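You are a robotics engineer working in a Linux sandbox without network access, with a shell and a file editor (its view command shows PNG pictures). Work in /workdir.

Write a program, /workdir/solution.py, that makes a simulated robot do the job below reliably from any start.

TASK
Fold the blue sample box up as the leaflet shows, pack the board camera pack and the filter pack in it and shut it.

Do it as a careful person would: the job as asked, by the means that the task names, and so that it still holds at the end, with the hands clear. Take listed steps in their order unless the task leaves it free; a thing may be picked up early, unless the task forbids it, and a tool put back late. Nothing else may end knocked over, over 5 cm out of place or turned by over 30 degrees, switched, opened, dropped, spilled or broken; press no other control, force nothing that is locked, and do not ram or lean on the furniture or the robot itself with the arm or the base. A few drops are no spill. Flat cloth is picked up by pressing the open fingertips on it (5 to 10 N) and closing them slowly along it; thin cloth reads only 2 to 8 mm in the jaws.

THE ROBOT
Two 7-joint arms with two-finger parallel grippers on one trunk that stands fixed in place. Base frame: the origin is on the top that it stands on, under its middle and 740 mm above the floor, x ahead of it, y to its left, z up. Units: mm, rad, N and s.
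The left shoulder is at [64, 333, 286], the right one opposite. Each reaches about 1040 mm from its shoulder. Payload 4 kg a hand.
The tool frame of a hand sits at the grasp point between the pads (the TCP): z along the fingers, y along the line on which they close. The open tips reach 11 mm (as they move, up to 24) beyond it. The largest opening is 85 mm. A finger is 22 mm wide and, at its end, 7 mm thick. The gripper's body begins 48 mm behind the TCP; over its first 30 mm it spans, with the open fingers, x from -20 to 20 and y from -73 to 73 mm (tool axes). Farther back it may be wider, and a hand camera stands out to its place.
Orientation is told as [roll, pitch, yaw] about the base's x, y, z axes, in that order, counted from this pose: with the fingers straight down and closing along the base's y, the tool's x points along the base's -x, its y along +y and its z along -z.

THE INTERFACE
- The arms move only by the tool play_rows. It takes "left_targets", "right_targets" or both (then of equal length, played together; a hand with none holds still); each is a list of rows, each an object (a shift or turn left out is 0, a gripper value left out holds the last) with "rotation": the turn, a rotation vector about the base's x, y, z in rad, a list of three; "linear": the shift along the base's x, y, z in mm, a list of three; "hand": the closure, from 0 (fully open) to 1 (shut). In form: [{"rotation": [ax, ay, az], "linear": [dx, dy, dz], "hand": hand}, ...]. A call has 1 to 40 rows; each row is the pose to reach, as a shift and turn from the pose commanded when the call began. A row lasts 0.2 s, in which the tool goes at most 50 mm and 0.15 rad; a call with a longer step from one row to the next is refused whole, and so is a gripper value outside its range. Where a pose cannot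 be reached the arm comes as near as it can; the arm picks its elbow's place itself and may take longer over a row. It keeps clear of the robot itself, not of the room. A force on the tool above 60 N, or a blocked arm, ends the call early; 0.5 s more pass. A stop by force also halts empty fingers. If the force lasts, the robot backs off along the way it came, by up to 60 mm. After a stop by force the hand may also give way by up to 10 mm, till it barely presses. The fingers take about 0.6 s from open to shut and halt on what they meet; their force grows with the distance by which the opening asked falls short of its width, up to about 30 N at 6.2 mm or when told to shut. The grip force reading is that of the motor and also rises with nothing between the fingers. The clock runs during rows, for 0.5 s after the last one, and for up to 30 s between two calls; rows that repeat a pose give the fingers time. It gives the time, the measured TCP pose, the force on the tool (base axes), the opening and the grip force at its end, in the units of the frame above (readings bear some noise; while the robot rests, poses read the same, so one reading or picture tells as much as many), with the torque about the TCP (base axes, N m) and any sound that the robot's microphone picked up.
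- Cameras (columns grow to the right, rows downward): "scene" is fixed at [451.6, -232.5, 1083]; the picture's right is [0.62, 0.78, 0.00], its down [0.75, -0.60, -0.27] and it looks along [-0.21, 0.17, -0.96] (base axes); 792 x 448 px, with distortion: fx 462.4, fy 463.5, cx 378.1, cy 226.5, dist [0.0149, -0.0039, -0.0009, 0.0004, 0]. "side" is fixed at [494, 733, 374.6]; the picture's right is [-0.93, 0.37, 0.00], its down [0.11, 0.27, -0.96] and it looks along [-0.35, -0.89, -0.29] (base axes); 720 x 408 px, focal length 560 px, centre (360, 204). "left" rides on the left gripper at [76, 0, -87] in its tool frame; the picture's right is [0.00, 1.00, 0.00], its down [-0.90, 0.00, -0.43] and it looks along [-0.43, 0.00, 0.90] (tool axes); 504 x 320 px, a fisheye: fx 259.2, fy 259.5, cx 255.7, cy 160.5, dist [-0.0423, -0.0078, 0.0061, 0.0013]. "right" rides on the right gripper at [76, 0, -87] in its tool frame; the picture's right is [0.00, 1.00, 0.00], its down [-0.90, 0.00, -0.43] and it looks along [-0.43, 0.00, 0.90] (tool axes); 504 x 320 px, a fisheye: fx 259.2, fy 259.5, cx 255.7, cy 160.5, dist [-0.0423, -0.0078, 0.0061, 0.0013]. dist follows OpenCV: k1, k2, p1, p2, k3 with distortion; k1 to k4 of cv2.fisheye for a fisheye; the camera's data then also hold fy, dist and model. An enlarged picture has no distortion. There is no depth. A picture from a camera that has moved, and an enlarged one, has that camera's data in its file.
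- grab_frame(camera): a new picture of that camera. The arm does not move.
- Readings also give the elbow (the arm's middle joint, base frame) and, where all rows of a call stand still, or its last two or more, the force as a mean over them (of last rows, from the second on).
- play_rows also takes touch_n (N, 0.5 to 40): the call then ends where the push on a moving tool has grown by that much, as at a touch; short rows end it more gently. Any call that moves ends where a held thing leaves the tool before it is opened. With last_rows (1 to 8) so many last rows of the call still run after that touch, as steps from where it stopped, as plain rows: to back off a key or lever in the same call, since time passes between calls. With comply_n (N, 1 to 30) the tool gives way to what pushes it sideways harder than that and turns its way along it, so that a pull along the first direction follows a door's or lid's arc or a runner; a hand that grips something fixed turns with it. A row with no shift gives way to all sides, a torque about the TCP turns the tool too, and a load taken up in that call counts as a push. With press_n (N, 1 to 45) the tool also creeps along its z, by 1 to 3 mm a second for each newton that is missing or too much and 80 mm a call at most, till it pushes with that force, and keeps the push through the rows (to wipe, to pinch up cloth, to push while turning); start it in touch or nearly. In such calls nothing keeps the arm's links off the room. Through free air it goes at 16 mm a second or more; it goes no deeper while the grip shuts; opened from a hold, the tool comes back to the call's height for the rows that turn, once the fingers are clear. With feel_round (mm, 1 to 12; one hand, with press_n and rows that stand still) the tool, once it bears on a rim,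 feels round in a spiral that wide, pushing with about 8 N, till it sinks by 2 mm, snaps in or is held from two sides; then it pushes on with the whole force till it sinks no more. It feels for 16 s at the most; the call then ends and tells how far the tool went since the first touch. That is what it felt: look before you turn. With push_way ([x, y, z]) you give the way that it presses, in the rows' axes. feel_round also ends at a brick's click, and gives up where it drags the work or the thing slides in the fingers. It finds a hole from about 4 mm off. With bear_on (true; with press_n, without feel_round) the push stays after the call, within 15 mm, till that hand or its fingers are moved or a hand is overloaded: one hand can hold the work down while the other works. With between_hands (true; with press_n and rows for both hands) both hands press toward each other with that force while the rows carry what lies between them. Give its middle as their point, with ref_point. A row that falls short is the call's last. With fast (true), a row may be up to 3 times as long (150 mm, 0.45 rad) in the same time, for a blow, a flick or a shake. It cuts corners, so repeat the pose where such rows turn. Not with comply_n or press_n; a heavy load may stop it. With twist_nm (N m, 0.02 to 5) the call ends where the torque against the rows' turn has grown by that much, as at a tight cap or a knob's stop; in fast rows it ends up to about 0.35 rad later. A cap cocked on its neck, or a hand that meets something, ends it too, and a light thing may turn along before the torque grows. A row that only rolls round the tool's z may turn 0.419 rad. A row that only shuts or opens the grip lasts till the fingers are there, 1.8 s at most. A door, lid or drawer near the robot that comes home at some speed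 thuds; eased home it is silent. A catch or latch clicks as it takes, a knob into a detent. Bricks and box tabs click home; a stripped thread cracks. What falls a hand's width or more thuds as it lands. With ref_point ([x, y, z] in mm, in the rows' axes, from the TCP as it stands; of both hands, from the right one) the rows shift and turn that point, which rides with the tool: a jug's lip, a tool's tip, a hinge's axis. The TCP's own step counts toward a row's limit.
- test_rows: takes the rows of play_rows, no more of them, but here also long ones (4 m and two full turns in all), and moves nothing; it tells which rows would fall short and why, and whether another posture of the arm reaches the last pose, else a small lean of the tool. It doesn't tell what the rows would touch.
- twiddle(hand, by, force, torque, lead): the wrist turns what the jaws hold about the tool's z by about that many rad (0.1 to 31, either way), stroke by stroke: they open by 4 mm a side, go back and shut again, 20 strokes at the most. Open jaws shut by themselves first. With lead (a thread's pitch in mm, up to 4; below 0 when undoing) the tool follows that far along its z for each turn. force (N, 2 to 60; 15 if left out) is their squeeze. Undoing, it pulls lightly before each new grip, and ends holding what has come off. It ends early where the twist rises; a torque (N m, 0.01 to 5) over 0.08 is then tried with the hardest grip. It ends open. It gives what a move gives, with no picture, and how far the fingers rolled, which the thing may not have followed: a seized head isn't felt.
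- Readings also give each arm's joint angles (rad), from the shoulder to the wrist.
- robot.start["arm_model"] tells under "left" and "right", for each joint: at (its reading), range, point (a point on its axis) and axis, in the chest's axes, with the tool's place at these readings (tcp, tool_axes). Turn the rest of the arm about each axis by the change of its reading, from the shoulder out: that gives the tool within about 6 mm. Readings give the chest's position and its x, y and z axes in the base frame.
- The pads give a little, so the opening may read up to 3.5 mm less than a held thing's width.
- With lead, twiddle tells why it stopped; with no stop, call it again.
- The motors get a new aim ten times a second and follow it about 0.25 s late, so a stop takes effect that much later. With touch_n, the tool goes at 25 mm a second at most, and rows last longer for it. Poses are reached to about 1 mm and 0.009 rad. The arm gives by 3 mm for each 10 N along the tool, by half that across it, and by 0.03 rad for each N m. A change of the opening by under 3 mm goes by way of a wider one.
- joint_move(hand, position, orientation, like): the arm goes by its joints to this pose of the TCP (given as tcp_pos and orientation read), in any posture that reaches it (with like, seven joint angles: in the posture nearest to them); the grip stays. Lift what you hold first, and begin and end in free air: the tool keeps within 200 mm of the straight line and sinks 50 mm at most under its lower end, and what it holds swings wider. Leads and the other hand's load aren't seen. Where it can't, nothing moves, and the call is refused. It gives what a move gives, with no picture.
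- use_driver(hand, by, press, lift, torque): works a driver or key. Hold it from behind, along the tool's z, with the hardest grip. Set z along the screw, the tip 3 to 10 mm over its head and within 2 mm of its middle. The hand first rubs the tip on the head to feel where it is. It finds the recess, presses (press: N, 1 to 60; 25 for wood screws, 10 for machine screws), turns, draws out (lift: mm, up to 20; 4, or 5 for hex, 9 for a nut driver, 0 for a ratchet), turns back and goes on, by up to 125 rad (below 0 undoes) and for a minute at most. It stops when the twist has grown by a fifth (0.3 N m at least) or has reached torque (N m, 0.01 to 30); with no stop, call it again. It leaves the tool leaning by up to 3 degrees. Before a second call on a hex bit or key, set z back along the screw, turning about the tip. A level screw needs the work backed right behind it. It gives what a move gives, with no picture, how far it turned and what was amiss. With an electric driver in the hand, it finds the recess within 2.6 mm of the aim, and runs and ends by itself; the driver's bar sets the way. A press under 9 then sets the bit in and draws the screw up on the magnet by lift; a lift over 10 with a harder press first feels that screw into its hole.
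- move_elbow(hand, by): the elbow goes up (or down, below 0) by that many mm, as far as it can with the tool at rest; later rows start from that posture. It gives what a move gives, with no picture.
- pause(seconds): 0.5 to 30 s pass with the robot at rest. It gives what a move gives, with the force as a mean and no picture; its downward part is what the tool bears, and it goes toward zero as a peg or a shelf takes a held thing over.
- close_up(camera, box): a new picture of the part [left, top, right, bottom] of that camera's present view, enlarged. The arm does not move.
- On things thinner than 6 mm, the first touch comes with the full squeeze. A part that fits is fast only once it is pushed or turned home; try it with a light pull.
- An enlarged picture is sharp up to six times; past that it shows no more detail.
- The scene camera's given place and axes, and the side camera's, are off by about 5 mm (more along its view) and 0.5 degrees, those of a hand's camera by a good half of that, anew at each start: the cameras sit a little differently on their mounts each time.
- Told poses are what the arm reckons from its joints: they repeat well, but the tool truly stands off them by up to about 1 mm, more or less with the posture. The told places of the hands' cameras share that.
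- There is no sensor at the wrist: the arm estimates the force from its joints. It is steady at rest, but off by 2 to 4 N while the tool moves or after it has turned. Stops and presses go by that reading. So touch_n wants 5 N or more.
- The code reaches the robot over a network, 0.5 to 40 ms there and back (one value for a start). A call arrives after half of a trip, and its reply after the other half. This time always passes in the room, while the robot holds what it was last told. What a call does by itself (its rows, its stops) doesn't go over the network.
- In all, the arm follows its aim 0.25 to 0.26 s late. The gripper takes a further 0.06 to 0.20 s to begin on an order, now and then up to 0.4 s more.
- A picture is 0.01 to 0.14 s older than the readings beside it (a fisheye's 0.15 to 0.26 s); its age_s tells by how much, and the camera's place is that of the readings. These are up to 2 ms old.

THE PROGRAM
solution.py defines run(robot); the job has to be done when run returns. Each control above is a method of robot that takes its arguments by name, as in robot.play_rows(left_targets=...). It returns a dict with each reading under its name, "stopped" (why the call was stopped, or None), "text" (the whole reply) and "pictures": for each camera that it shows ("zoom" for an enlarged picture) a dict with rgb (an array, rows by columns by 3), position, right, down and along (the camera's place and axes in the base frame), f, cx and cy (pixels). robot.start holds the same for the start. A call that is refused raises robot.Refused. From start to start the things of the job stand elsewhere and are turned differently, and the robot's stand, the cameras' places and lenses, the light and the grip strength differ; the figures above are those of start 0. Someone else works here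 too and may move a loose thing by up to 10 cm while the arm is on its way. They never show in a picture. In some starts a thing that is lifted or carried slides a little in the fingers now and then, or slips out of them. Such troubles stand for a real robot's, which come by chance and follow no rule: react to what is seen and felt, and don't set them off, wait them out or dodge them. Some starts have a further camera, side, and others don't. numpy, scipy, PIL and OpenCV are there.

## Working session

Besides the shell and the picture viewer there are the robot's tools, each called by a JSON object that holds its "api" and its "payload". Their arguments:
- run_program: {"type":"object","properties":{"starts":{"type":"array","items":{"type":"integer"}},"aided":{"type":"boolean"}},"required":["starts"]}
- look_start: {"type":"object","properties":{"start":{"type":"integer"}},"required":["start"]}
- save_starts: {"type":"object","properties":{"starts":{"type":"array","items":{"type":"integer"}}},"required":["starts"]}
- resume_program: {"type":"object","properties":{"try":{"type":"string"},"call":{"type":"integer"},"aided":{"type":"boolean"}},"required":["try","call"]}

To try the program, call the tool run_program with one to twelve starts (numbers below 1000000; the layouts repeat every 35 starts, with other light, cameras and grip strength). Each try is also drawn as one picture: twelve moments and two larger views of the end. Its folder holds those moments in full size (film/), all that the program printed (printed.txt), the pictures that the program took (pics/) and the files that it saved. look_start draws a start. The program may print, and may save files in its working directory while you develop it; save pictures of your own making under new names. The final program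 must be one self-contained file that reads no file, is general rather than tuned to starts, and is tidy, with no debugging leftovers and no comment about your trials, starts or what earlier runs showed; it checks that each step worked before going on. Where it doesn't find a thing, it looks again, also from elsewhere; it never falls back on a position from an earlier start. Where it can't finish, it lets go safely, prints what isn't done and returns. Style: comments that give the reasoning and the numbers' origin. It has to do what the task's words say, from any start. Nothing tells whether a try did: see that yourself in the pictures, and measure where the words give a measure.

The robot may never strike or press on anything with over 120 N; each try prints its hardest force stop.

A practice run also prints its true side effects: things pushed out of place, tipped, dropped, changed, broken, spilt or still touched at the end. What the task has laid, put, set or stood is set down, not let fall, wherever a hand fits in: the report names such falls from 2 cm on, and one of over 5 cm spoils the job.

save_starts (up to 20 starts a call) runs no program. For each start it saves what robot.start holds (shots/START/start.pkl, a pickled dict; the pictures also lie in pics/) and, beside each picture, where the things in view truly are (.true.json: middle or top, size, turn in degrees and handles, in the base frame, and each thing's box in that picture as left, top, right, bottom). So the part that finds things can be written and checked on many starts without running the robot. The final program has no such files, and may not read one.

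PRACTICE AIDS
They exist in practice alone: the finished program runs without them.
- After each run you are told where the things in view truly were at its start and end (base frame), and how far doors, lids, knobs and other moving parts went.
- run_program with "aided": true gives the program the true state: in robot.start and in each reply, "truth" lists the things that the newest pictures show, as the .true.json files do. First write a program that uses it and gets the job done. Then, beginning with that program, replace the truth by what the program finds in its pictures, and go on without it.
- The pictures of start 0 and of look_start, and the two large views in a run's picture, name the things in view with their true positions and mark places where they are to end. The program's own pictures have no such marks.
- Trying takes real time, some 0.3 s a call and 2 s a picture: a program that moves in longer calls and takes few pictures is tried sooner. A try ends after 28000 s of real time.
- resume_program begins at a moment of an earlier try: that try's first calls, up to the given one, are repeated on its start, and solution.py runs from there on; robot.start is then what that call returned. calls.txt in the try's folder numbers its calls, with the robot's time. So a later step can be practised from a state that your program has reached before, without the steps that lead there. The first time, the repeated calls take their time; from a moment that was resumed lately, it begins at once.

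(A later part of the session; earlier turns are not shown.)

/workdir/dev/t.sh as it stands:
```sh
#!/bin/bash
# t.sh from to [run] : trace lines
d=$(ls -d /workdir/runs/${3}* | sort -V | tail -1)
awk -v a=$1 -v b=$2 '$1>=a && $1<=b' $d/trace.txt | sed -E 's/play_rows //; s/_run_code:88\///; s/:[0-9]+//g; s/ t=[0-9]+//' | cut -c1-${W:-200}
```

```bash
cd /workdir/dev; f(){ W=230 ./t.sh $1 $2 $3 | sed -E 's/ R\([^)]*\) F\([^)]*\) o[0-9]+//; s/ (lfe|lbe|lw|rw)=[0-9]+//g' | cut -c1-170; }; f 175 190 042_start0; echo; f 169 186 042_start5; echo; f 335 349 042_start31
```

```text
175 fold_side/rest/wait_at L(361 420 245) F(-1 -1 -0) o84 box(250 1 2)90,0 F=90 B=84 rfe=87 rbe=82 L=1
176 move_elbow rest/wait_at/raise_elbow L(361 420 245) F(-1 -2 0) o84 box(250 1 2)90,0 F=90 B=84 rfe=87 rbe=82 L=1
177 see_through/fold_side/crease_side L(360 419 245) F(-2 -1 0) o84 box(251 29 64)89,45 F=91 B=84 rfe=87 rbe=81 ro=44 L=1
178 pause fold_side/crease_side/wait L(360 419 245) F(-2 -0 -0) o84 box(250 29 64)89,45 F=91 B=84 rfe=87 rbe=81 ro=45 L=1
179 see_through/fold_side/crease_side L(360 419 246) F(-2 -0 -0) o84 box(250 2 2)90,0 F=90 B=83 rfe=86 rbe=81 ro=22 L=1
180 see_through/fold_side/roll_side L(259 268 30) F(-2 -2 1) o50 box(250 2 2)90,0 F=90 B=83 rfe=86 ro=22 rt=1 ri=1 L=1
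181 see_through/fold_side/roll_side L(259 123 137) F(1 0 3) o50 box(250 2 2)90,0 F=90 B=81 rfe=89 rbe=89 ro=86 rt=8 ri=7
182 see_through/fold_side/roll_side L(259 71 85) F(-3 1 3) o50 box(250 2 2)90,0 F=90 B=82 rfe=90 rbe=90 ro=90 rt=70 ri=25
183 see_through/fold_side/roll_side L(260 85 54) F(-1 -1 2) o14 box(250 2 2)90,0 F=90 B=82 rfe=90 rbe=89 ro=90 rt=72 ri=100
184 see_through/fold_side/roll_side L(260 86 53) F(-0 -0 2) o9 box(250 1 2)90,0 F=90 B=82 rfe=90 rbe=90 ro=90 rt=69 ri=111
185 fold_side/roll_side/set_jaws L(260 85 54) F(1 -4 3) o24 box(250 3 2)90,0 F=90 B=82 rfe=89 rbe=89 ro=89 rt=65 ri=99
186 see_through/fold_side/seat_side L(256 84 104) F(-0 -1 -0) o24 box(250 2 2)90,0 F=90 rfe=88 rbe=83 ro=62 rt=41 ri=62
187 see_through/fold_side/seat_side L(256 84 98) F(-1 -2 1) o0 box(250 2 2)90,0 F=90 B=82 rfe=87 rbe=82 ro=51 rt=44 ri=68
188 see_through/fold_side/seat_side L(256 82 92) F(-3 -2 18) o0 box(250 2 2)90,0 F=90 B=82 rfe=87 rbe=86 ro=52 rt=44 ri=74
189 see_through/fold_side/seat_side L(256 84 115) F(0 -2 2) o0 box(250 2 2)90,0 F=90 rfe=87 rbe=82 ro=50 rt=39 ri=58
190 see_through/fold_side/seat_side L(256 84 104) F(-2 -2 1) o0 box(250 2 2)90,0 F=90 rfe=87 rbe=82 ro=50 rt=42 ri=64

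169 fold_side/rest/wait_at L(360 421 244) F(1 1 -1) o85 box(250 -1 2)90,0 F=90 B=85 rfe=87 rbe=83 L=1
170 move_elbow rest/wait_at/raise_elbow L(359 420 245) F(1 1 -1) o85 box(250 -1 2)90,0 F=90 B=85 rfe=87 rbe=83 L=1
171 see_through/fold_side/crease_side L(359 420 245) F(1 1 -1) o85 box(250 28 64)89,45 F=90 B=84 rfe=86 rbe=83 ro=45 L=1
172 pause fold_side/crease_side/wait L(359 420 245) F(1 1 -1) o85 box(250 28 64)89,45 F=90 B=84 rfe=86 rbe=83 ro=45 L=1
173 see_through/fold_side/crease_side L(359 420 245) F(1 1 -1) o85 box(249 1 2)90,0 F=90 B=83 rfe=86 rbe=83 ro=22 L=1
174 see_through/fold_side/roll_side L(259 267 30) F(1 1 1) o50 box(249 0 2)90,0 F=90 B=83 rfe=86 rt=1 ri=1 L=1
175 see_through/fold_side/roll_side L(259 122 136) F(0 1 -0) o50 box(249 -1 2)90,0 F=90 B=82 rfe=89 rbe=89 ro=86 rt=7 ri=6
176 see_through/fold_side/roll_side L(259 70 86) F(-1 -0 1) o50 box(249 -1 2)90,0 F=90 B=82 rfe=90 rbe=90 ro=90 rt=79 ri=14
177 see_through/fold_side/roll_side L(260 83 55) F(-0 -2 0) o18 box(249 1 2)90,0 F=90 B=84 rfe=89 rbe=89 ro=89 rt=83 ri=84
178 see_through/fold_side/roll_side L(260 86 55) F(-1 1 3) o10 box(249 1 2)90,0 F=90 B=84 rfe=90 rbe=90 ro=90 rt=71 ri=109
179 fold_side/roll_side/set_jaws L(260 85 53) F(-0 0 -1) o24 box(249 0 2)90,0 F=90 B=84 rfe=90 rbe=90 ro=90 rt=72 ri=107
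180 see_through/fold_side/seat_side L(255 83 104) F(-1 1 -1) o24 box(249 0 2)90,0 F=90 rfe=90 rbe=90 ro=90 rt=72 ri=107
181 see_through/fold_side/seat_side L(255 84 98) F(0 1 0) o0 box(249 0 2)90,0 F=90 rfe=90 rbe=90 ro=90 rt=72 ri=107
182 see_through/fold_side/seat_side L(256 82 90) F(-1 -0 13) o0 box(249 0 2)90,0 F=90 B=84 rfe=90 rbe=89 ro=90 rt=81 ri=98
183 see_through/fold_side/seat_side L(256 84 114) F(1 1 1) o0 box(249 0 2)90,0 F=90 rfe=90 rbe=89 ro=90 rt=81 ri=98
184 see_through/fold_side/grasp_side L(274 86 96) F(1 1 -2) o30 box(249 0 2)90,0 F=90 rfe=90 rbe=89 ro=90 rt=81 ri=98
185 fold_side/grasp_side/reach_in L(264 86 56) F(0 0 1) o30 box(249 0 2)90,0 F=90 B=84 rfe=90 rbe=89 ro=90 rt=81 ri=98
186 grasp_wall/grasp/set_jaws L(264 85 56) F(1 -2 1) o10 box(249 0 2)90,0 F=90 B=84 rfe=90 rbe=90 ro=90 rt=81 ri=99

335 fold_side/rest/wait_at L(360 421 244) F(2 -1 -0) o84 box(249 0 2)90,0 F=90 B=85 rfe=86 rbe=82 L=1
336 move_elbow rest/wait_at/raise_elbow L(360 420 245) F(2 -1 -0) o84 box(250 0 2)90,0 F=90 B=85 rfe=86 rbe=82 L=1
337 see_through/fold_side/crease_side L(360 420 244) F(2 -0 -0) o84 box(251 29 63)89,44 F=91 B=84 rfe=87 rbe=82 L=1
338 pause fold_side/crease_side/wait L(360 420 244) F(2 -0 -0) o84 box(251 30 63)89,44 F=91 B=84 rfe=87 rbe=82 L=1
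339 see_through/fold_side/crease_side L(360 420 245) F(2 -0 -0) o84 box(249 1 2)90,0 F=90 B=83 rfe=86 rbe=82 ro=22 L=1
340 see_through/fold_side/roll_side L(258 266 31) F(3 -1 0) o50 box(249 1 2)90,0 F=90 B=83 rfe=86 ro=22 rt=1 ri=1 L=1
341 see_through/fold_side/roll_side L(259 121 136) F(2 1 0) o49 box(249 0 2)90,0 F=90 B=82 rfe=89 rbe=89 ro=86 rt=7 ri=6
342 see_through/fold_side/roll_side L(259 70 85) F(2 -2 3) o50 box(249 0 2)90,0 F=90 B=82 rfe=90 rbe=90 ro=90 rt=76 ri=18
343 see_through/fold_side/roll_side L(260 83 53) F(4 -3 -0) o17 box(249 2 2)90,0 F=90 B=83 rfe=89 rbe=89 ro=89 rt=81 ri=87
344 see_through/fold_side/roll_side L(260 86 54) F(3 1 4) o10 box(249 1 2)90,0 F=90 B=83 rfe=90 rbe=90 ro=90 rt=69 ri=109
345 fold_side/roll_side/set_jaws L(261 85 53) F(3 -0 1) o24 box(249 1 2)90,0 F=90 B=83 rfe=89 rbe=89 ro=89 rt=68 ri=98
346 see_through/fold_side/seat_side L(256 84 104) F(2 0 1) o24 box(249 1 2)90,0 F=90 rfe=87 rbe=83 ro=58 rt=46 ri=58
347 see_through/fold_side/seat_side L(256 84 98) F(2 0 1) o0 box(249 1 2)90,0 F=90 B=83 rfe=86 rbe=82 ro=50 rt=49 ri=63
348 see_through/fold_side/seat_side L(256 82 91) F(1 -1 18) o0 box(249 1 2)90,0 F=90 B=83 rfe=86 rbe=85 ro=51 rt=48 ri=70
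349 see_through/fold_side/seat_side L(256 84 115) F(3 -0 0) o0 box(249 1 2)90,0 F=90 rfe=86 rbe=82 ro=50 rt=44 ri=56
```

View /workdir/runs/042_start5/film.png

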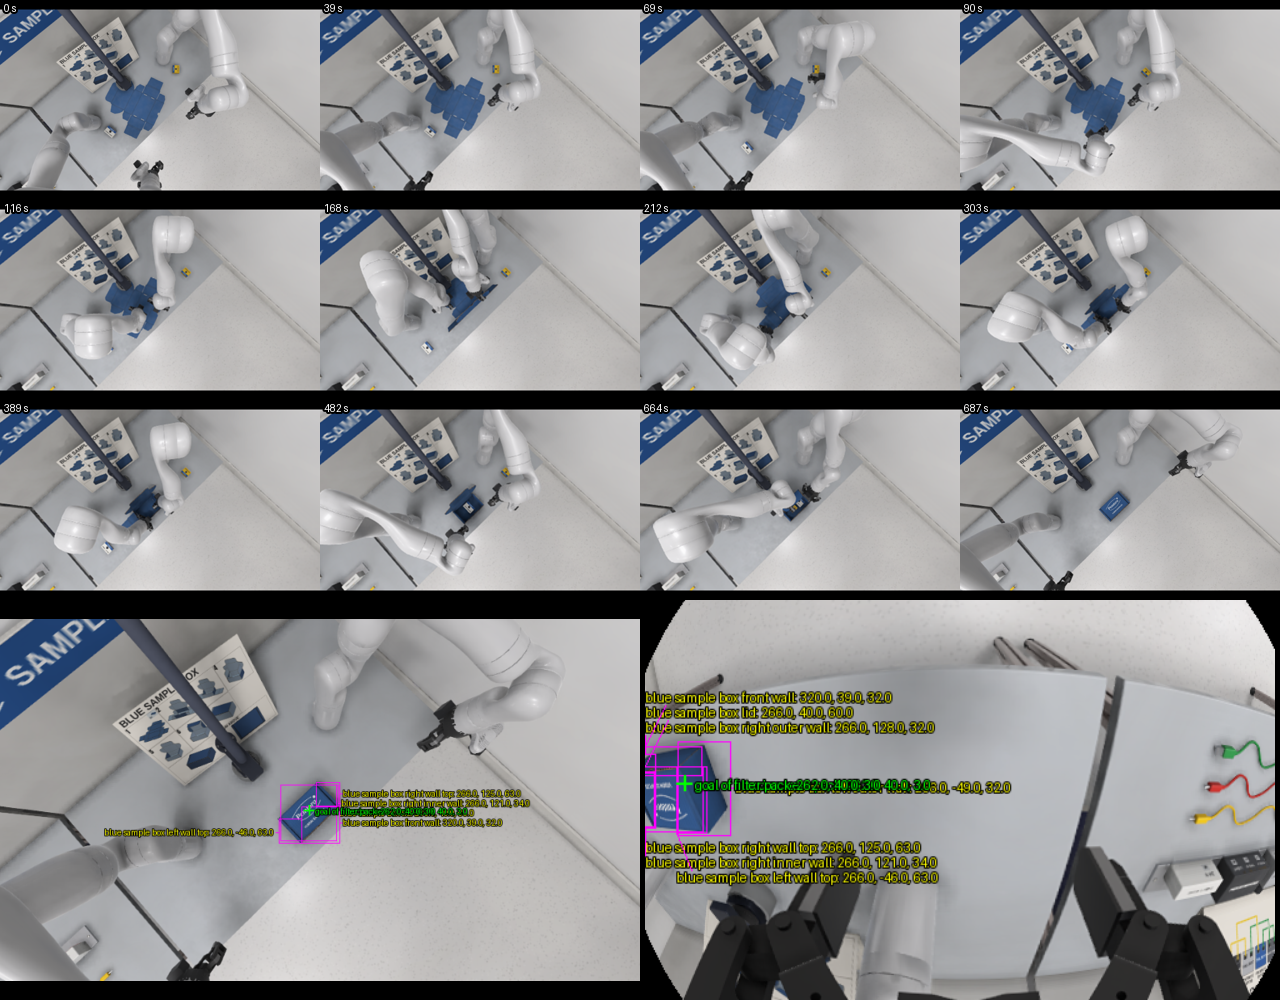

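```bash
cd /workdir/dev; ls; wc -l src/*
```

```text
a.png
b.png
b.sh
cam.py
dbg.py
e1.py
e10.py
e11.py
e12.py
e13.py
e14.py
e15.py
e16.py
e17.py
e18.py
e19.py
e2.py
e20.py
e21.py
e22.py
e3.py
e4.py
e5.py
e6.py
e7.py
e8.py
e9.py
ed.py
fa.py
geo.py
ik.py
lib0.py
lv.py
m0.png
m1.png
m2.png
map.py
mock.py
model.py
mont.py
ov.py
p.sh
q.sh
run.sh
src
src_040
steps.py
t.sh
t1.py
t2.py
t3.py
t4.py
tv.py
z.py
  209 src/1_geo.py
  232 src/2_see.py
  271 src/3_arms.py
  540 src/4_job.py
  514 src/5_fold.py
 1766 total
```

```bash
cd /workdir/dev; cat src/5_fold.py
```

```text
    # ---- step 2 of the leaflet: front and back wall

    def wall_push(self, crease, flat, angles, axes, length=WALL, overlap=15):
        way = [behind(crease, flat, angle, length, overlap, axes) for angle in angles]
        return [self.on_box(vec(*tips[:2], max(tips[2], 1)), axes) for tips in way]

    def lift_front_edge(self):
        """No finger gets under flat card, but a pad that bears on its edge lifts it by friction."""
        # Tilted by 3.5, the inner finger clears the card while the outer one is on the table.
        arms, axes = self.arms, rot(X, 3.5) @ tool(0)
        pad = rot(X, 3.5) @ vec(0, OPEN / 2, 0)     # from the outer pad to the jaws' middle
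        outside = self.on_box(vec(45, -122, 8) + pad, axes, OPEN)
        arms.move("left", shifted(outside, 70 * Z), outside)
        arms.touch("left", -14 * Z, "the table")
        if not arms.shift("left", self.box.axes @ (12 * Y), touch_n=6, speed=10):
            return                      # the edge stands off the table already
        # The edge is 7 away.  The pad gives 0.55 for each N and needs 10 N or more to hold it.
        early = max(0, 6 - self.box.local(arms.here("left")[0])[1] + self.box.local(outside[0])[1])
        arms.shift("left", self.box.axes @ ((early + 6 + 2 * self.retries) * Y))
        edge = self.box.local(arms.here("left")[0]) + tip_length(OPEN) * axes[:, 2] - pad
        crease = vec(45, 0, 0) + FRONT_CREASE
        arms.move("left", *[self.on_box(crease + rot(X, -angle) @ (edge - crease) + pad, axes, OPEN)
                            for angle in (11, 22, 33, 45)], speed=150)
        arms.shift("left", self.box.axes @ vec(0, -30, 0))

    def raise_front(self):
        """The right hand holds the floor down; the left ends up holding the front wall."""
        arms, axes, crease = self.arms, tool(0), vec(62, 0, 0) + FRONT_CREASE
        self.hover("left")
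        holder = tool(180, -12, -10)
        self.pin("right", (-32, 28, 5), holder, 42, self.on_box(vec(-50, 15, 90), holder))
        self.measure("left")
        self.folds["front"] = 10
        self.lift_front_edge()
        arms.move("left", self.on_box(vec(62, -128, 50), axes), self.on_box(vec(62, -128, 1), axes))
        arms.move("left", *self.wall_push(crease, -Y, range(5, 131, 9), axes), speed=90)
        arms.wait(3)
        top = crease + vec(0, -4, 85)
        arms.move("left", *self.wall_push(crease, -Y, range(120, 59, -15), axes),
                  self.on_box(top - 36 * Y, axes), self.on_box(top, axes, 60))
        arms.move("left", (*self.on_box(crease + 35 * Z, axes)[:2], 60))
        self.grasp_wall("left", Y)
        self.folds["front"] = 88

    def swung(self, angle, radius=2 * HALF_DEPTH):
        """The left hand on the front wall, with the floor swung up about the back crease."""
        crease = BACK_CREASE + 62 * X + rot(X, -angle) @ (-radius * Y)
        lean = rot(X, -min(angle, 20))  # more would bring the wrist to the mast
        return self.on_box(crease + lean @ (35 * Z), lean @ tool(0))

    def crease_back(self):
        """Crease the back wall by swinging the floor up while the lid's side is held down."""
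        arms, axes = self.arms, tool(180, 0, 8)
        self.hold(1, Place(262, 0, 90), self.raise_front)
        self.folds["back"] = 10
        # Held by the back wall at first, so that the lid's own crease stays whole and stiff.
        self.pin("right", (-70, 105, 3), axes, 15, self.on_box(vec(-70, 105, 70), axes))
        arms.move("left", *[self.swung(angle) for angle in range(5, 86, 5)], speed=80)
        arms.move("left", *[self.swung(angle) for angle in range(80, 49, -5)], speed=120)
        axes = tool(180)
        arms.shift("right", 30 * Z)
        arms.move("right", self.on_box(vec(-110, 110, 90), axes))
        # Past upright there is no room there, and the hand holds the lid's wing instead.
        self.box = Place(300, 25, 90)
        arms.move_both({"left": [self.swung(50)], "right": [self.on_box(vec(-105, 150, 70), axes)]},
                       speed=80)
        self.pin("right", (-100, 178, 3), axes, 15, self.on_box(vec(-100, 178, 50), axes))
        arms.move("left", *[self.swung(angle, 107.5) for angle in range(56, 123, 6)], speed=80)
        arms.wait(5)
        arms.move("left", *[self.swung(angle) for angle in range(116, 73, -6)], speed=120)
        arms.move("right", self.on_box(vec(-108, 182, 60), axes),
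                  *[self.on_box(tips, tool(195, 0, -12)) for tips in ((-125, 165, 140), (-235, -20, 150))])
        # As the floor comes down the lid rises, and its end, 220 from the crease, has to
        # pass in front of the mast's foot (60 from its axis, 117 high).
        way = []
        for angle in (74, *range(70, -1, -5)):
            self.box = Place(np.interp(angle, (0, 10, 20, 30, 40), (250, 285, 312, 330, 342)), 0, 90)
            way.append(self.swung(angle))
        arms.move("left", *way, speed=100)
        self.carry("left", WALL_PLACE)
        self.folds["back"] = 60
        self.check_folds("right", 35, "the back wall", "back")

    def stand_front_wall(self):
        """The swing has opened the front crease.  A tilt of the hand sets it to over 50 again."""
        arms, crease = self.arms, vec(62, 0, 0) + FRONT_CREASE

        def push(angles):
            """The wrist keeps back from a leaflet at first, and from the mast at the end."""
            return [self.wall_push(FRONT_CREASE + 30 * X, -Y, [angle],
                                   tool(0, 0, np.interp(angle, (50, 120), (8, -6))))[0]
                    for angle in angles]

        held = arms.here("left")
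        arms.move("left", *[turned(held, self.box.world(crease), rot(self.box.axes @ X, -angle))
                            for angle in (8, 16, 24)])
        arms.wait(4)
        self.let_go("left", OPEN, 50)
        start = push([36])[0]
        arms.move("left", shifted(start, 70 * Z), shifted(start, 60 * Z), start)
        arms.move("left", *push(range(50, 131, 10)), speed=120)
        arms.move("left", *push(range(134, 159, 4)), speed=40)
        arms.wait(6)
        way = push(range(140, 69, -10))
        arms.move("left", *way, shifted(way[-1], 70 * Z), speed=120)
        self.folds["front"] = 87

    def stand_back_wall(self):
        """Push the lid over by its wing, then follow it down to the wall and press that."""
        arms, passing = self.arms, tool(-22, -10)

        def push(angles, x=97, length=154, overlap=20):
            """Close to the robot the hand is turned, or the last joint would meet its stop."""
            return [self.wall_push(BACK_CREASE + x * X, Y, [angle],
                                   tool(np.interp(angle, (80, 110), (-22, 0)), 0, 8), length, overlap)[0]
                    for angle in angles]

        arms.move("left", self.on_box(vec(125, -40, 150), passing), self.on_box(vec(125, 165, 150), passing),
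                  shifted(push([46])[0], self.box.axes @ vec(12, 4, 20)))
        arms.move("left", *push(range(46, 119, 6)), *push([122], 55, 150), *push([125], 30, WALL + 4, 15),
                  speed=100)
        arms.move("left", *push(range(130, 159, 4), 30, WALL + 4, 15), speed=40)
        arms.wait(6)
        arms.move("left", *push([140, 125], 30, WALL + 4, 15), *push([122], 55, 150),
                  *push([110, 95, 78]), speed=120)
        arms.move("left", self.on_box(vec(130, 100, 160), passing), self.on_box(vec(140, -40, 170), passing))
        self.folds["back"] = 86

    def stand_walls(self):
        """The right hand holds its side flap down while the left folds both walls to 150."""
        axes = side_tool(-1, 0, 10, -22)
        self.hold(1, WALL_PLACE, self.raise_front)
        self.pin("right", (-195, 0, 5), axes, 30, self.on_box(vec(-195, 0, 90), axes))
        self.stand_front_wall()
        self.stand_back_wall()
        # The side flaps have bent the ears back a little.
        self.folds.update({(ear, side): -10 for ear in EARS.values() for side in HAND})
        self.check_folds("left", 72, "the front or back wall", "front", "back")

    # ---- step 3: the ears

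    def grasp_front(self, side):
        """Leaning outward, the hand leaves the middle and the other side free."""
        hand = HAND[side]
        grip = (*self.on_box(vec(side * 46, -HALF_DEPTH, 35), side_tool(side, 0, 20))[:2], 45)
        self.arms.move(hand, backed(grip, 80), backed(grip, 42))
        self.arms.reach_in(hand, grip, "the front wall")
        self.grasp_wall(hand, Y)

    def fold_ear(self, side, end):
        """end is 1 for the back wall's ear and -1 for the front wall's."""
        arms, hand = self.arms, HAND[side]

        def push(angle, shift=(0, 0, 0)):
            radius, z, *leaning = interpolate(EAR_PUSH[end], angle)
            axes = side_tool(side, *leaning)
            along = vec(side * cos(angle), -end * sin(angle), 0)
            normal = vec(side * sin(angle), end * cos(angle), 0)
            # A finger that leans over the ear meets its top edge, not its face.
            over = max(0, normal @ axes[:, 2]) / -axes[2, 2] * (np.interp(radius, (36, 48), (56, 46)) - z)
            tips = vec(side * EAR_CREASE, end * HALF_DEPTH, z) + radius * along
            return self.on_box(tips + (finger_offset(normal, axes) + over) * normal + shift, axes)

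        if end > 0:
            arms.move(hand, push(-16, (side * 60, -60, 90)), push(-16, (side * 30, 12, 0)),
                      push(-16, (0, 12, 0)))
        else:
            arms.move(hand, push(-16, (0, -8, 70)), push(-16, (0, -8, 0)))
        arms.move(hand, *[push(angle) for angle in np.linspace(-16, 150, 17)], speed=80)
        arms.wait(6)
        way = [push(angle) for angle in np.linspace(135, 70, 6)]
        arms.move(hand, *way, backed(way[-1], 80), speed=120)
        self.folds[EARS[end], side] = 88

    def nudge_back_wall(self, side):
        """Folding the ears leaves the back wall leaning back; a push on the wing rights it."""
        def straddle(y, x=115, z=131):
            return self.on_box(vec(side * x, y, z), side_tool(side, 0), OPEN)

        hand = HAND[side]
        self.arms.move(hand, straddle(-40, 130, 170), straddle(70, 125, 165), straddle(70))
        # The back finger, 42 behind the middle, takes the lid to 99.
        self.arms.move(hand, straddle(-8), speed=80)
        self.arms.wait(1)
        self.arms.move(hand, straddle(40), straddle(40, 125, 170), straddle(-40, 130, 180), speed=120)

    def fold_ears(self, side):
        view = self.hold(-side, WORK_PLACE, lambda: self.grasp_front(-side))
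        for end, ear in EARS.items():
            if not self.retries or self.fold_seen(view, (ear, side)) < 68:
                self.fold_ear(side, end)
        self.nudge_back_wall(side)
        self.check_folds(HAND[side], 68, "an ear", *[(ear, side) for ear in EARS.values()])

    # ---- steps 4 and 5: the side walls

    def crease_side(self, hand, side):
        """Tip the box onto its side flap, which afterwards stands off the table."""
        held, pivot = self.arms.here(hand), self.box.world(side * HALF_LENGTH * X)
        way = [turned(held, pivot, rot(self.box.axes @ Y, side * angle)) for angle in range(0, 46, 5)]
        self.arms.move(hand, *way[1:], speed=100)
        self.arms.wait(4)
        self.arms.move(hand, *way[-2::-1], speed=100)
        self.folds["outer", side] = 20

    def roll_side(self, side):
        """Open jaws raise the flap and roll it over the ears: the inner finger does the pushing."""
        arms, hand, axes = self.arms, HAND[side], side_tool(side, -90, 0, -14)

        def inner_finger(x, z, opening=50, told=None):
            tips = vec(side * (x + 7 + opening / 2), -4, z)
            return *self.on_box(tips, axes, opening)[:2], told or opening

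        arms.move(hand, inner_finger(235, 130), inner_finger(235, 10))
        # The flap is 131 long; the finger meets its end 15 above its tip.
        arms.move(hand, *[inner_finger(89.5 + 131 * cos(angle), max(8, 131 * sin(angle) - 15))
                          for angle in range(10, 91, 10)], speed=120)
        # The ears stop the outer wall, and the inner wall bends over about the rim.
        arms.move(hand, *[inner_finger(88 - radius * sin(angle) + 1.5 * cos(angle),
                                       63 + radius * cos(angle) + 1.5 * sin(angle))
                          for angle, radius in zip(range(10, 91, 10), np.linspace(52.7, 50, 9))], speed=60)
        # Down on its free edge, then the jaws shut on both walls till they lie together.
        arms.move(hand, inner_finger(36, 55), inner_finger(36, 32),
                  *[inner_finger(84 - opening, 30, opening) for opening in range(45, 14, -5)], speed=40)
        arms.move(hand, *[inner_finger(72.5, 30, 11)] * 3, *[inner_finger(72.5, 30, 11, 8)] * 3)
        arms.set_jaws(hand, 24)

    def seat_side(self, side, depth):
        """A press on the rim, with 3 N for each mm of depth, sends the two tabs into their slots."""
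        arms, hand, axes = self.arms, HAND[side], side_tool(side, -90, 0, -14)

        def over_rim(height, opening=0):
            """The leaning fingertips' lower corner is 11 from their middle."""
            return *self.on_box(vec(side * 83, 0, RIM + height + 11 * sin(14)), axes)[:2], opening

        arms.move(hand, over_rim(14, None), over_rim(14, None))
        arms.move(hand, over_rim(8))
        arms.move(hand, over_rim(-depth), over_rim(-depth), speed=15)
        arms.move(hand, over_rim(25))

    def grasp_side(self, side, y=-8, lean=14):
        hand = HAND[side]
        grip = (*self.on_box(vec(side * 84.75, y, 33), side_tool(side, -90, 0, -lean))[:2], 30)
        self.arms.move(hand, backed(grip, 60), backed(grip, 42))
        self.arms.reach_in(hand, grip, "a side wall")
        self.grasp_wall(hand, X)

    def fold_side(self, side):
        """The other hand holds the front wall or, once that is made, its own side wall."""
        hand, clicks = HAND[side], self.clicks_before.setdefault(side, self.arms.clicks)
        self.hold(-side, WORK_PLACE, lambda: self.grasp_front(-1) if side > 0 else self.grasp_side(1))
        self.rest(hand)
        self.crease_side(HAND[-side], side)
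        self.roll_side(side)
        self.folds.update({(name, side): 90 for name in ("outer", "rim", "inner")}, front=90)
        for depth in (5, 8, 11):
            self.seat_side(side, depth)
            if self.arms.clicks >= clicks + 2:
                break
        # Two clicks at once may sound as one, so after a second go one will do.
        if self.arms.clicks < clicks + (1 if self.retries else 2):
            raise Trouble("the tabs of a side wall did not click home")
        self.grasp_side(side)

    # ---- packing
    # The jaws close along the box, and their links, 61 to either side, must stay inside its
    # rims at 80.  So the first pack is laid in at 12 and pushed on to 43, where the lid's wing
    # still passes it; that leaves a finger's room beside the second at -16.

    def is_packed(self, pack, views):
        x, y = self.box.middle[:2]
        return (self.spot(pack, views, 2 * HALF_CARD, (x - 70, x + 70), (y - 90, y + 90))
                and all(abs(self.box.local(pack.place.middle)[:2]) < (62, 32)))

    def lay_in(self, hand, pack, quarter, x):
        """Carry the held pack low to the box, over its side wall and down onto its floor."""
        arms = self.arms
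        yaw = self.box.yaw - 90 - 90 * quarter
        beside = Place(*self.beside_box(pack), yaw)
        goal = Place(*self.box.world(vec(x, 5, 0))[:2], yaw)
        way = self.carrying_way(hand, pack, beside, quarter, 20)
        way += [(*self.pack_grip(pack, place, quarter, 20, z)[:2], None)
                for place, z in ((beside, RIM + 12), (goal, RIM + 12))]
        arms.move(hand, *way, speed=150)
        down = (*self.pack_grip(pack, goal, quarter, 20, HALF_CARD)[:2], None)
        # A pack that has slid in the fingers stands sooner; higher up it has met a wall.
        if arms.move(hand, down, touch_n=10) and arms.here(hand)[0][2] - down[0][2] > 22:
            arms.move(hand, *way[:-4:-1])
            raise Trouble(f"the {pack.name} met the box")
        arms.set_jaws(hand, arms.opening(hand) + 6)
        arms.move(hand, backed(arms.here(hand), 110))

    def beside_box(self, pack):
        return self.box.world(vec(np.sign(self.box.local(pack.place.middle)[0]) * 190, 5, 0))[:2]

    def pack_in(self, pack, x):
        for hand in list(self.arms.holds):
            self.let_go(hand)
        views = self.measure(*SHOULDER)
        if self.is_packed(pack, views):
            return
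        self.seek(pack, views)
        for _ in range(3):
            plan = self.plan_pick(pack, [self.beside_box(pack)], [(0, 20), (2, 20)])
            if plan:
                break
            self.put_aside(pack)
        else:
            raise Trouble(f"no hand can bring the {pack.name} to the box")
        hand, quarter = plan[:2]
        self.pick(hand, pack, quarter, 20)
        self.lay_in(hand, pack, quarter, x)
        if not self.is_packed(pack, self.measure(*SHOULDER)):
            raise Trouble(f"the {pack.name} is not in the box")

    def make_room(self):
        """Push the first pack toward the left hand's side wall with the shut fingers."""
        arms, pack, axes = self.arms, self.packs[0], tool(-90, 0, -20)

        def finger(x, z):
            return self.on_box(vec(x, np.clip(y, -10, 10), z), axes)

        if self.retries and not self.is_packed(pack, self.measure(*SHOULDER)):
            self.pack_in(pack, 12)
        x, y = self.box.local(pack.place.middle)[:2]
        turn = pack.place.yaw - self.box.yaw
        half = (pack.length * abs(cos(turn)) + pack.WIDTH * abs(sin(turn))) / 2
        start, end = max(x - half - 14, -32), 67 - 2 * half - 7
        self.rest("right")
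        arms.move("left", backed(finger(start, 11), 110), backed(finger(start, 11), 25))
        arms.reach_in("left", finger(start, 11), "the " + pack.name)
        arms.move("left", finger(end, 11), finger(end, 11), finger(end - 5, 11), speed=40)
        arms.move("left", backed(arms.here("left"), 110))
        packed = self.is_packed(pack, self.measure(*SHOULDER))
        if not packed or self.box.local(pack.place.middle)[0] + half < 62:
            raise Trouble(f"the {pack.name} did not slide aside")

    # ---- step 6: wings and tuck

    def fold_wing(self, side):
        """A whole crease is stiffer than the lid's hold, so the jaws break it; a push does the rest."""
        arms, hand = self.arms, HAND[side]

        def grip(angle, up=0, opening=None):
            turn = rot(Z, -side * angle)
            tips = vec(side * WING_CREASE, 56, 118 + up) + turn @ (side * 38 * X)
            return *self.on_box(tips, turn @ side_tool(side, 0))[:2], opening

        def push(angle, shift=(0, 0, 0)):
            radius, z, *leaning = interpolate(WING_PUSH, angle)
            axes = side_tool(side, *leaning)
            # The back wall has 4 degrees of play either way, and the push takes it up.
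            lid = rot(X, np.interp(angle, (70, 110), (1, -7)))
            along = lid @ vec(side * cos(angle), -sin(angle), 0)
            normal = lid @ vec(side * sin(angle), cos(angle), 0)
            tips = BACK_CREASE + side * WING_CREASE * X + lid @ ((WALL + z) * Z) + radius * along
            return self.on_box(tips + finger_offset(normal, axes) * normal + shift, axes)

        view = self.hold(-side, Place(265, -side * 40, 90), lambda: self.grasp_side(-side, -25, 18))
        if not self.retries or self.fold_seen(view, ("wing", side)) < 20:
            arms.move(hand, grip(0, 120, 45), grip(0))
            arms.grasp(hand, 1.5, 6, "a wing")
            arms.move(hand, *[grip(angle) for angle in (*range(10, 101, 10), 100, 100, 100, 100)])
            arms.move(hand, *[grip(angle) for angle in range(90, 49, -10)])
            self.let_go(hand, distance=60)
        arms.move(hand, push(20, (side * 15, 0, 60)), push(20))
        arms.move(hand, *[push(angle) for angle in np.linspace(30, 158, 14)], speed=70)
        arms.wait(6)
        way = [push(angle) for angle in np.linspace(143, 70, 6)]
        arms.move(hand, *way, backed(way[-1], 60), speed=120)
        self.folds["wing", side] = 92
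        self.check_folds(hand, 78, "a wing", ("wing", side))

    def crease_tuck(self):
        """The jaws break the tuck's crease; tilting farther would take the wrist too far out."""
        arms = self.arms

        def grip(angle, reach=24, opening=None):
            turn = rot(X, angle - 4)
            tips = tuck_crease(94, 86) - 50 * X + turn @ (reach * Z)
            return *self.on_box(tips, turn @ tool(180))[:2], opening

        self.hold(1, Place(250, 40, 90), lambda: self.grasp_side(1, -25, 18))
        arms.move("right", self.on_box(vec(-170, 0, 260), tool(180), 60), grip(0, 85), grip(0))
        arms.grasp("right", 1.5, 6, "the tuck")
        arms.move("right", *[grip(angle) for angle in range(8, 65, 8)])
        arms.wait(4)
        arms.move("right", *[grip(angle) for angle in (56, 48, 40)])
        self.let_go("right", distance=65)
        self.folds["tuck"] = 36
        self.carry("left", Place(265, 40, 90))

    # ---- step 7: shutting the lid

    def press_rim(self, side):
        """Two fingertips on the rim's outer half hold the box and leave the wing room to enter."""
        hand, axes = HAND[side], side_tool(side, 0, 21)
        seat = self.on_box(vec(side * 93, -18, RIM + 8), axes, 44)
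        self.arms.move(hand, self.on_box(vec(side * 135, -60, 130), side_tool(side, -45, 10, -10), 44),
                       shifted(seat, self.box.axes @ vec(side * 30, 0, 50)), seat)
        self.arms.touch(hand, -18 * Z, "the rim")
        self.arms.press(hand, 17, self.box.axes @ vec(-side * .19, 0, -1))

    def steer_tuck(self):
        """The open jaws sit astride the corner of lid and tuck and steer the tuck in."""
        arms, x, upright, jaws = self.arms, -35 * X, tool(180), 39

        def on_tuck(tuck):
            """Short of square it is the outer edge of the finger's end, 7 thick, that bears."""
            edge = 7 * (tuck < 90)
            pad = tuck_crease(89) + rot(X, tuck) @ vec(0, HALF_CARD, 41 + edge) + edge * Y
            return self.on_box(pad + x + jaws / 2 * Y, upright, jaws)

        def on_corner(rise, tuck, lean, opening=jaws, depth=None):
            tips, axes = astride(rise, tuck, lean, opening, depth)
            return self.on_box(tips + x, axes, opening)

        if "lid" not in self.folds:
            # The front finger folds the tuck down while the lid is still upright and stiff.  It
            # must not slide toward the tuck's end, or its friction would pull the lid along.
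            start = shifted(on_tuck(35), self.box.axes @ (42 * Y))
            arms.move("right", shifted(on_tuck(35), 55 * Z), shifted(start, 40 * Z), start)
            arms.move("right", *[on_tuck(tuck) for tuck in np.linspace(35, 118, 10)], speed=50)
            arms.wait(3)
            self.folds.update(lid=45, tuck=60)
            states = np.linspace((86, 118, 0), (42, 118, 16), 10)
        else:
            # The lid has sprung half open again: the back finger takes it, then the jaws narrow.
            way = [on_corner(rise, 55, lean, OPEN, depth)
                   for rise, lean, depth in np.linspace((80, 0, 20), (44, -10, 9), 5)]
            arms.move("right", shifted(way[0], 75 * Z), way[0])
            arms.move("right", *way[1:], *[on_corner(44, 55, -10, opening, 9)
                                           for opening in np.linspace(80, jaws, 9)], speed=50)
            states = np.linspace((44, 62, -9), (42, 118, 16), 8)
        # Folded by 118, the tuck's end passes inside the front wall.
        states = np.vstack([states, np.linspace((38, 118, 20), (23, 112, 30), 4)])
        arms.move("right", *[on_corner(*state) for state in states], speed=40)

    def press_lid(self):
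        """The back finger takes the lid home.  Returns the height at which it came to rest."""
        arms = self.arms

        def on_lid(rise, lean=0):
            tips = tuck_crease(rise, 90) + rot(X, -rise) @ vec(-35, 28, HALF_CARD)
            return self.on_box(tips + rot(X, lean) @ (-22 * Y), rot(X, lean) @ tool(180), 44)

        arms.move("right", on_lid(22, 15), on_lid(20), speed=40)
        arms.move("right", *[on_lid(rise) for rise in (14, 8, 3, -3)], touch_n=14)
        arms.wait(5)
        height = arms.pose("right")[0][2] - tip_length(44)
        arms.shift("right", 60 * Z)
        return height

    def shut_lid(self):
        if "left" in self.arms.holds:
            self.let_go("left", distance=60)
        else:
            self.measure(*SHOULDER)
        self.press_rim(1)
        self.measure("right")
        self.steer_tuck()
        if self.press_lid() > RIM + 2:
            raise Trouble("the lid met something on its way down")
        self.let_go("left")
        self.folds.update({"back": 90, "lid": 90, "tuck": 90, ("wing", 1): 90, ("wing", -1): 90})
        self.measure(*SHOULDER)
        self.rest(*SHOULDER)

    # ---- the whole job

    def raise_flat_front(self):
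        self.square_up()
        self.raise_front()

    def steps(self):
        """What is to be done, in the leaflet's order: (words, method, arguments)."""
        camera_pack, filter_pack = self.packs
        return [("finding the blank and the packs", self.survey, ()),
                ("making room for the folding", self.clear_table, ()),
                ("raising the front wall", self.raise_flat_front, ()),
                ("creasing the back wall", self.crease_back, ()),
                ("standing both walls up", self.stand_walls, ()),
                ("folding in the first two ears", self.fold_ears, (-1,)),
                ("folding in the other two ears", self.fold_ears, (1,)),
                ("rolling in the first side wall", self.fold_side, (1,)),
                ("rolling in the other side wall", self.fold_side, (-1,)),
                ("packing the board camera pack", self.pack_in, (camera_pack, 12)),
                ("sliding it aside", self.make_room, ()),
                ("packing the filter pack", self.pack_in, (filter_pack, -16)),
                ("folding the lid's first wing", self.fold_wing, (1,)),
                ("folding its other wing", self.fold_wing, (-1,)),
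                ("creasing its tuck", self.crease_tuck, ()),
                ("shutting the lid", self.shut_lid, ())]

    def see_through(self, method, arguments):
        """Every step can begin anew from free hands and a fresh look.  Returns whether it worked."""
        for self.retries in range(5):
            try:
                method(*arguments)
                return True
            except (Trouble, self.robot.Refused) as trouble:
                print("Setback:", trouble)
                self.back_off()
        return False


def run(robot):
    job = Job(robot)
    steps = job.steps()
    for number, (_, method, arguments) in enumerate(steps):
        if not job.see_through(method, arguments):
            print("Not done:", "; ".join(words for words, _, _ in steps[number:]))
            return
    print("The box is folded, packed and shut.")
```

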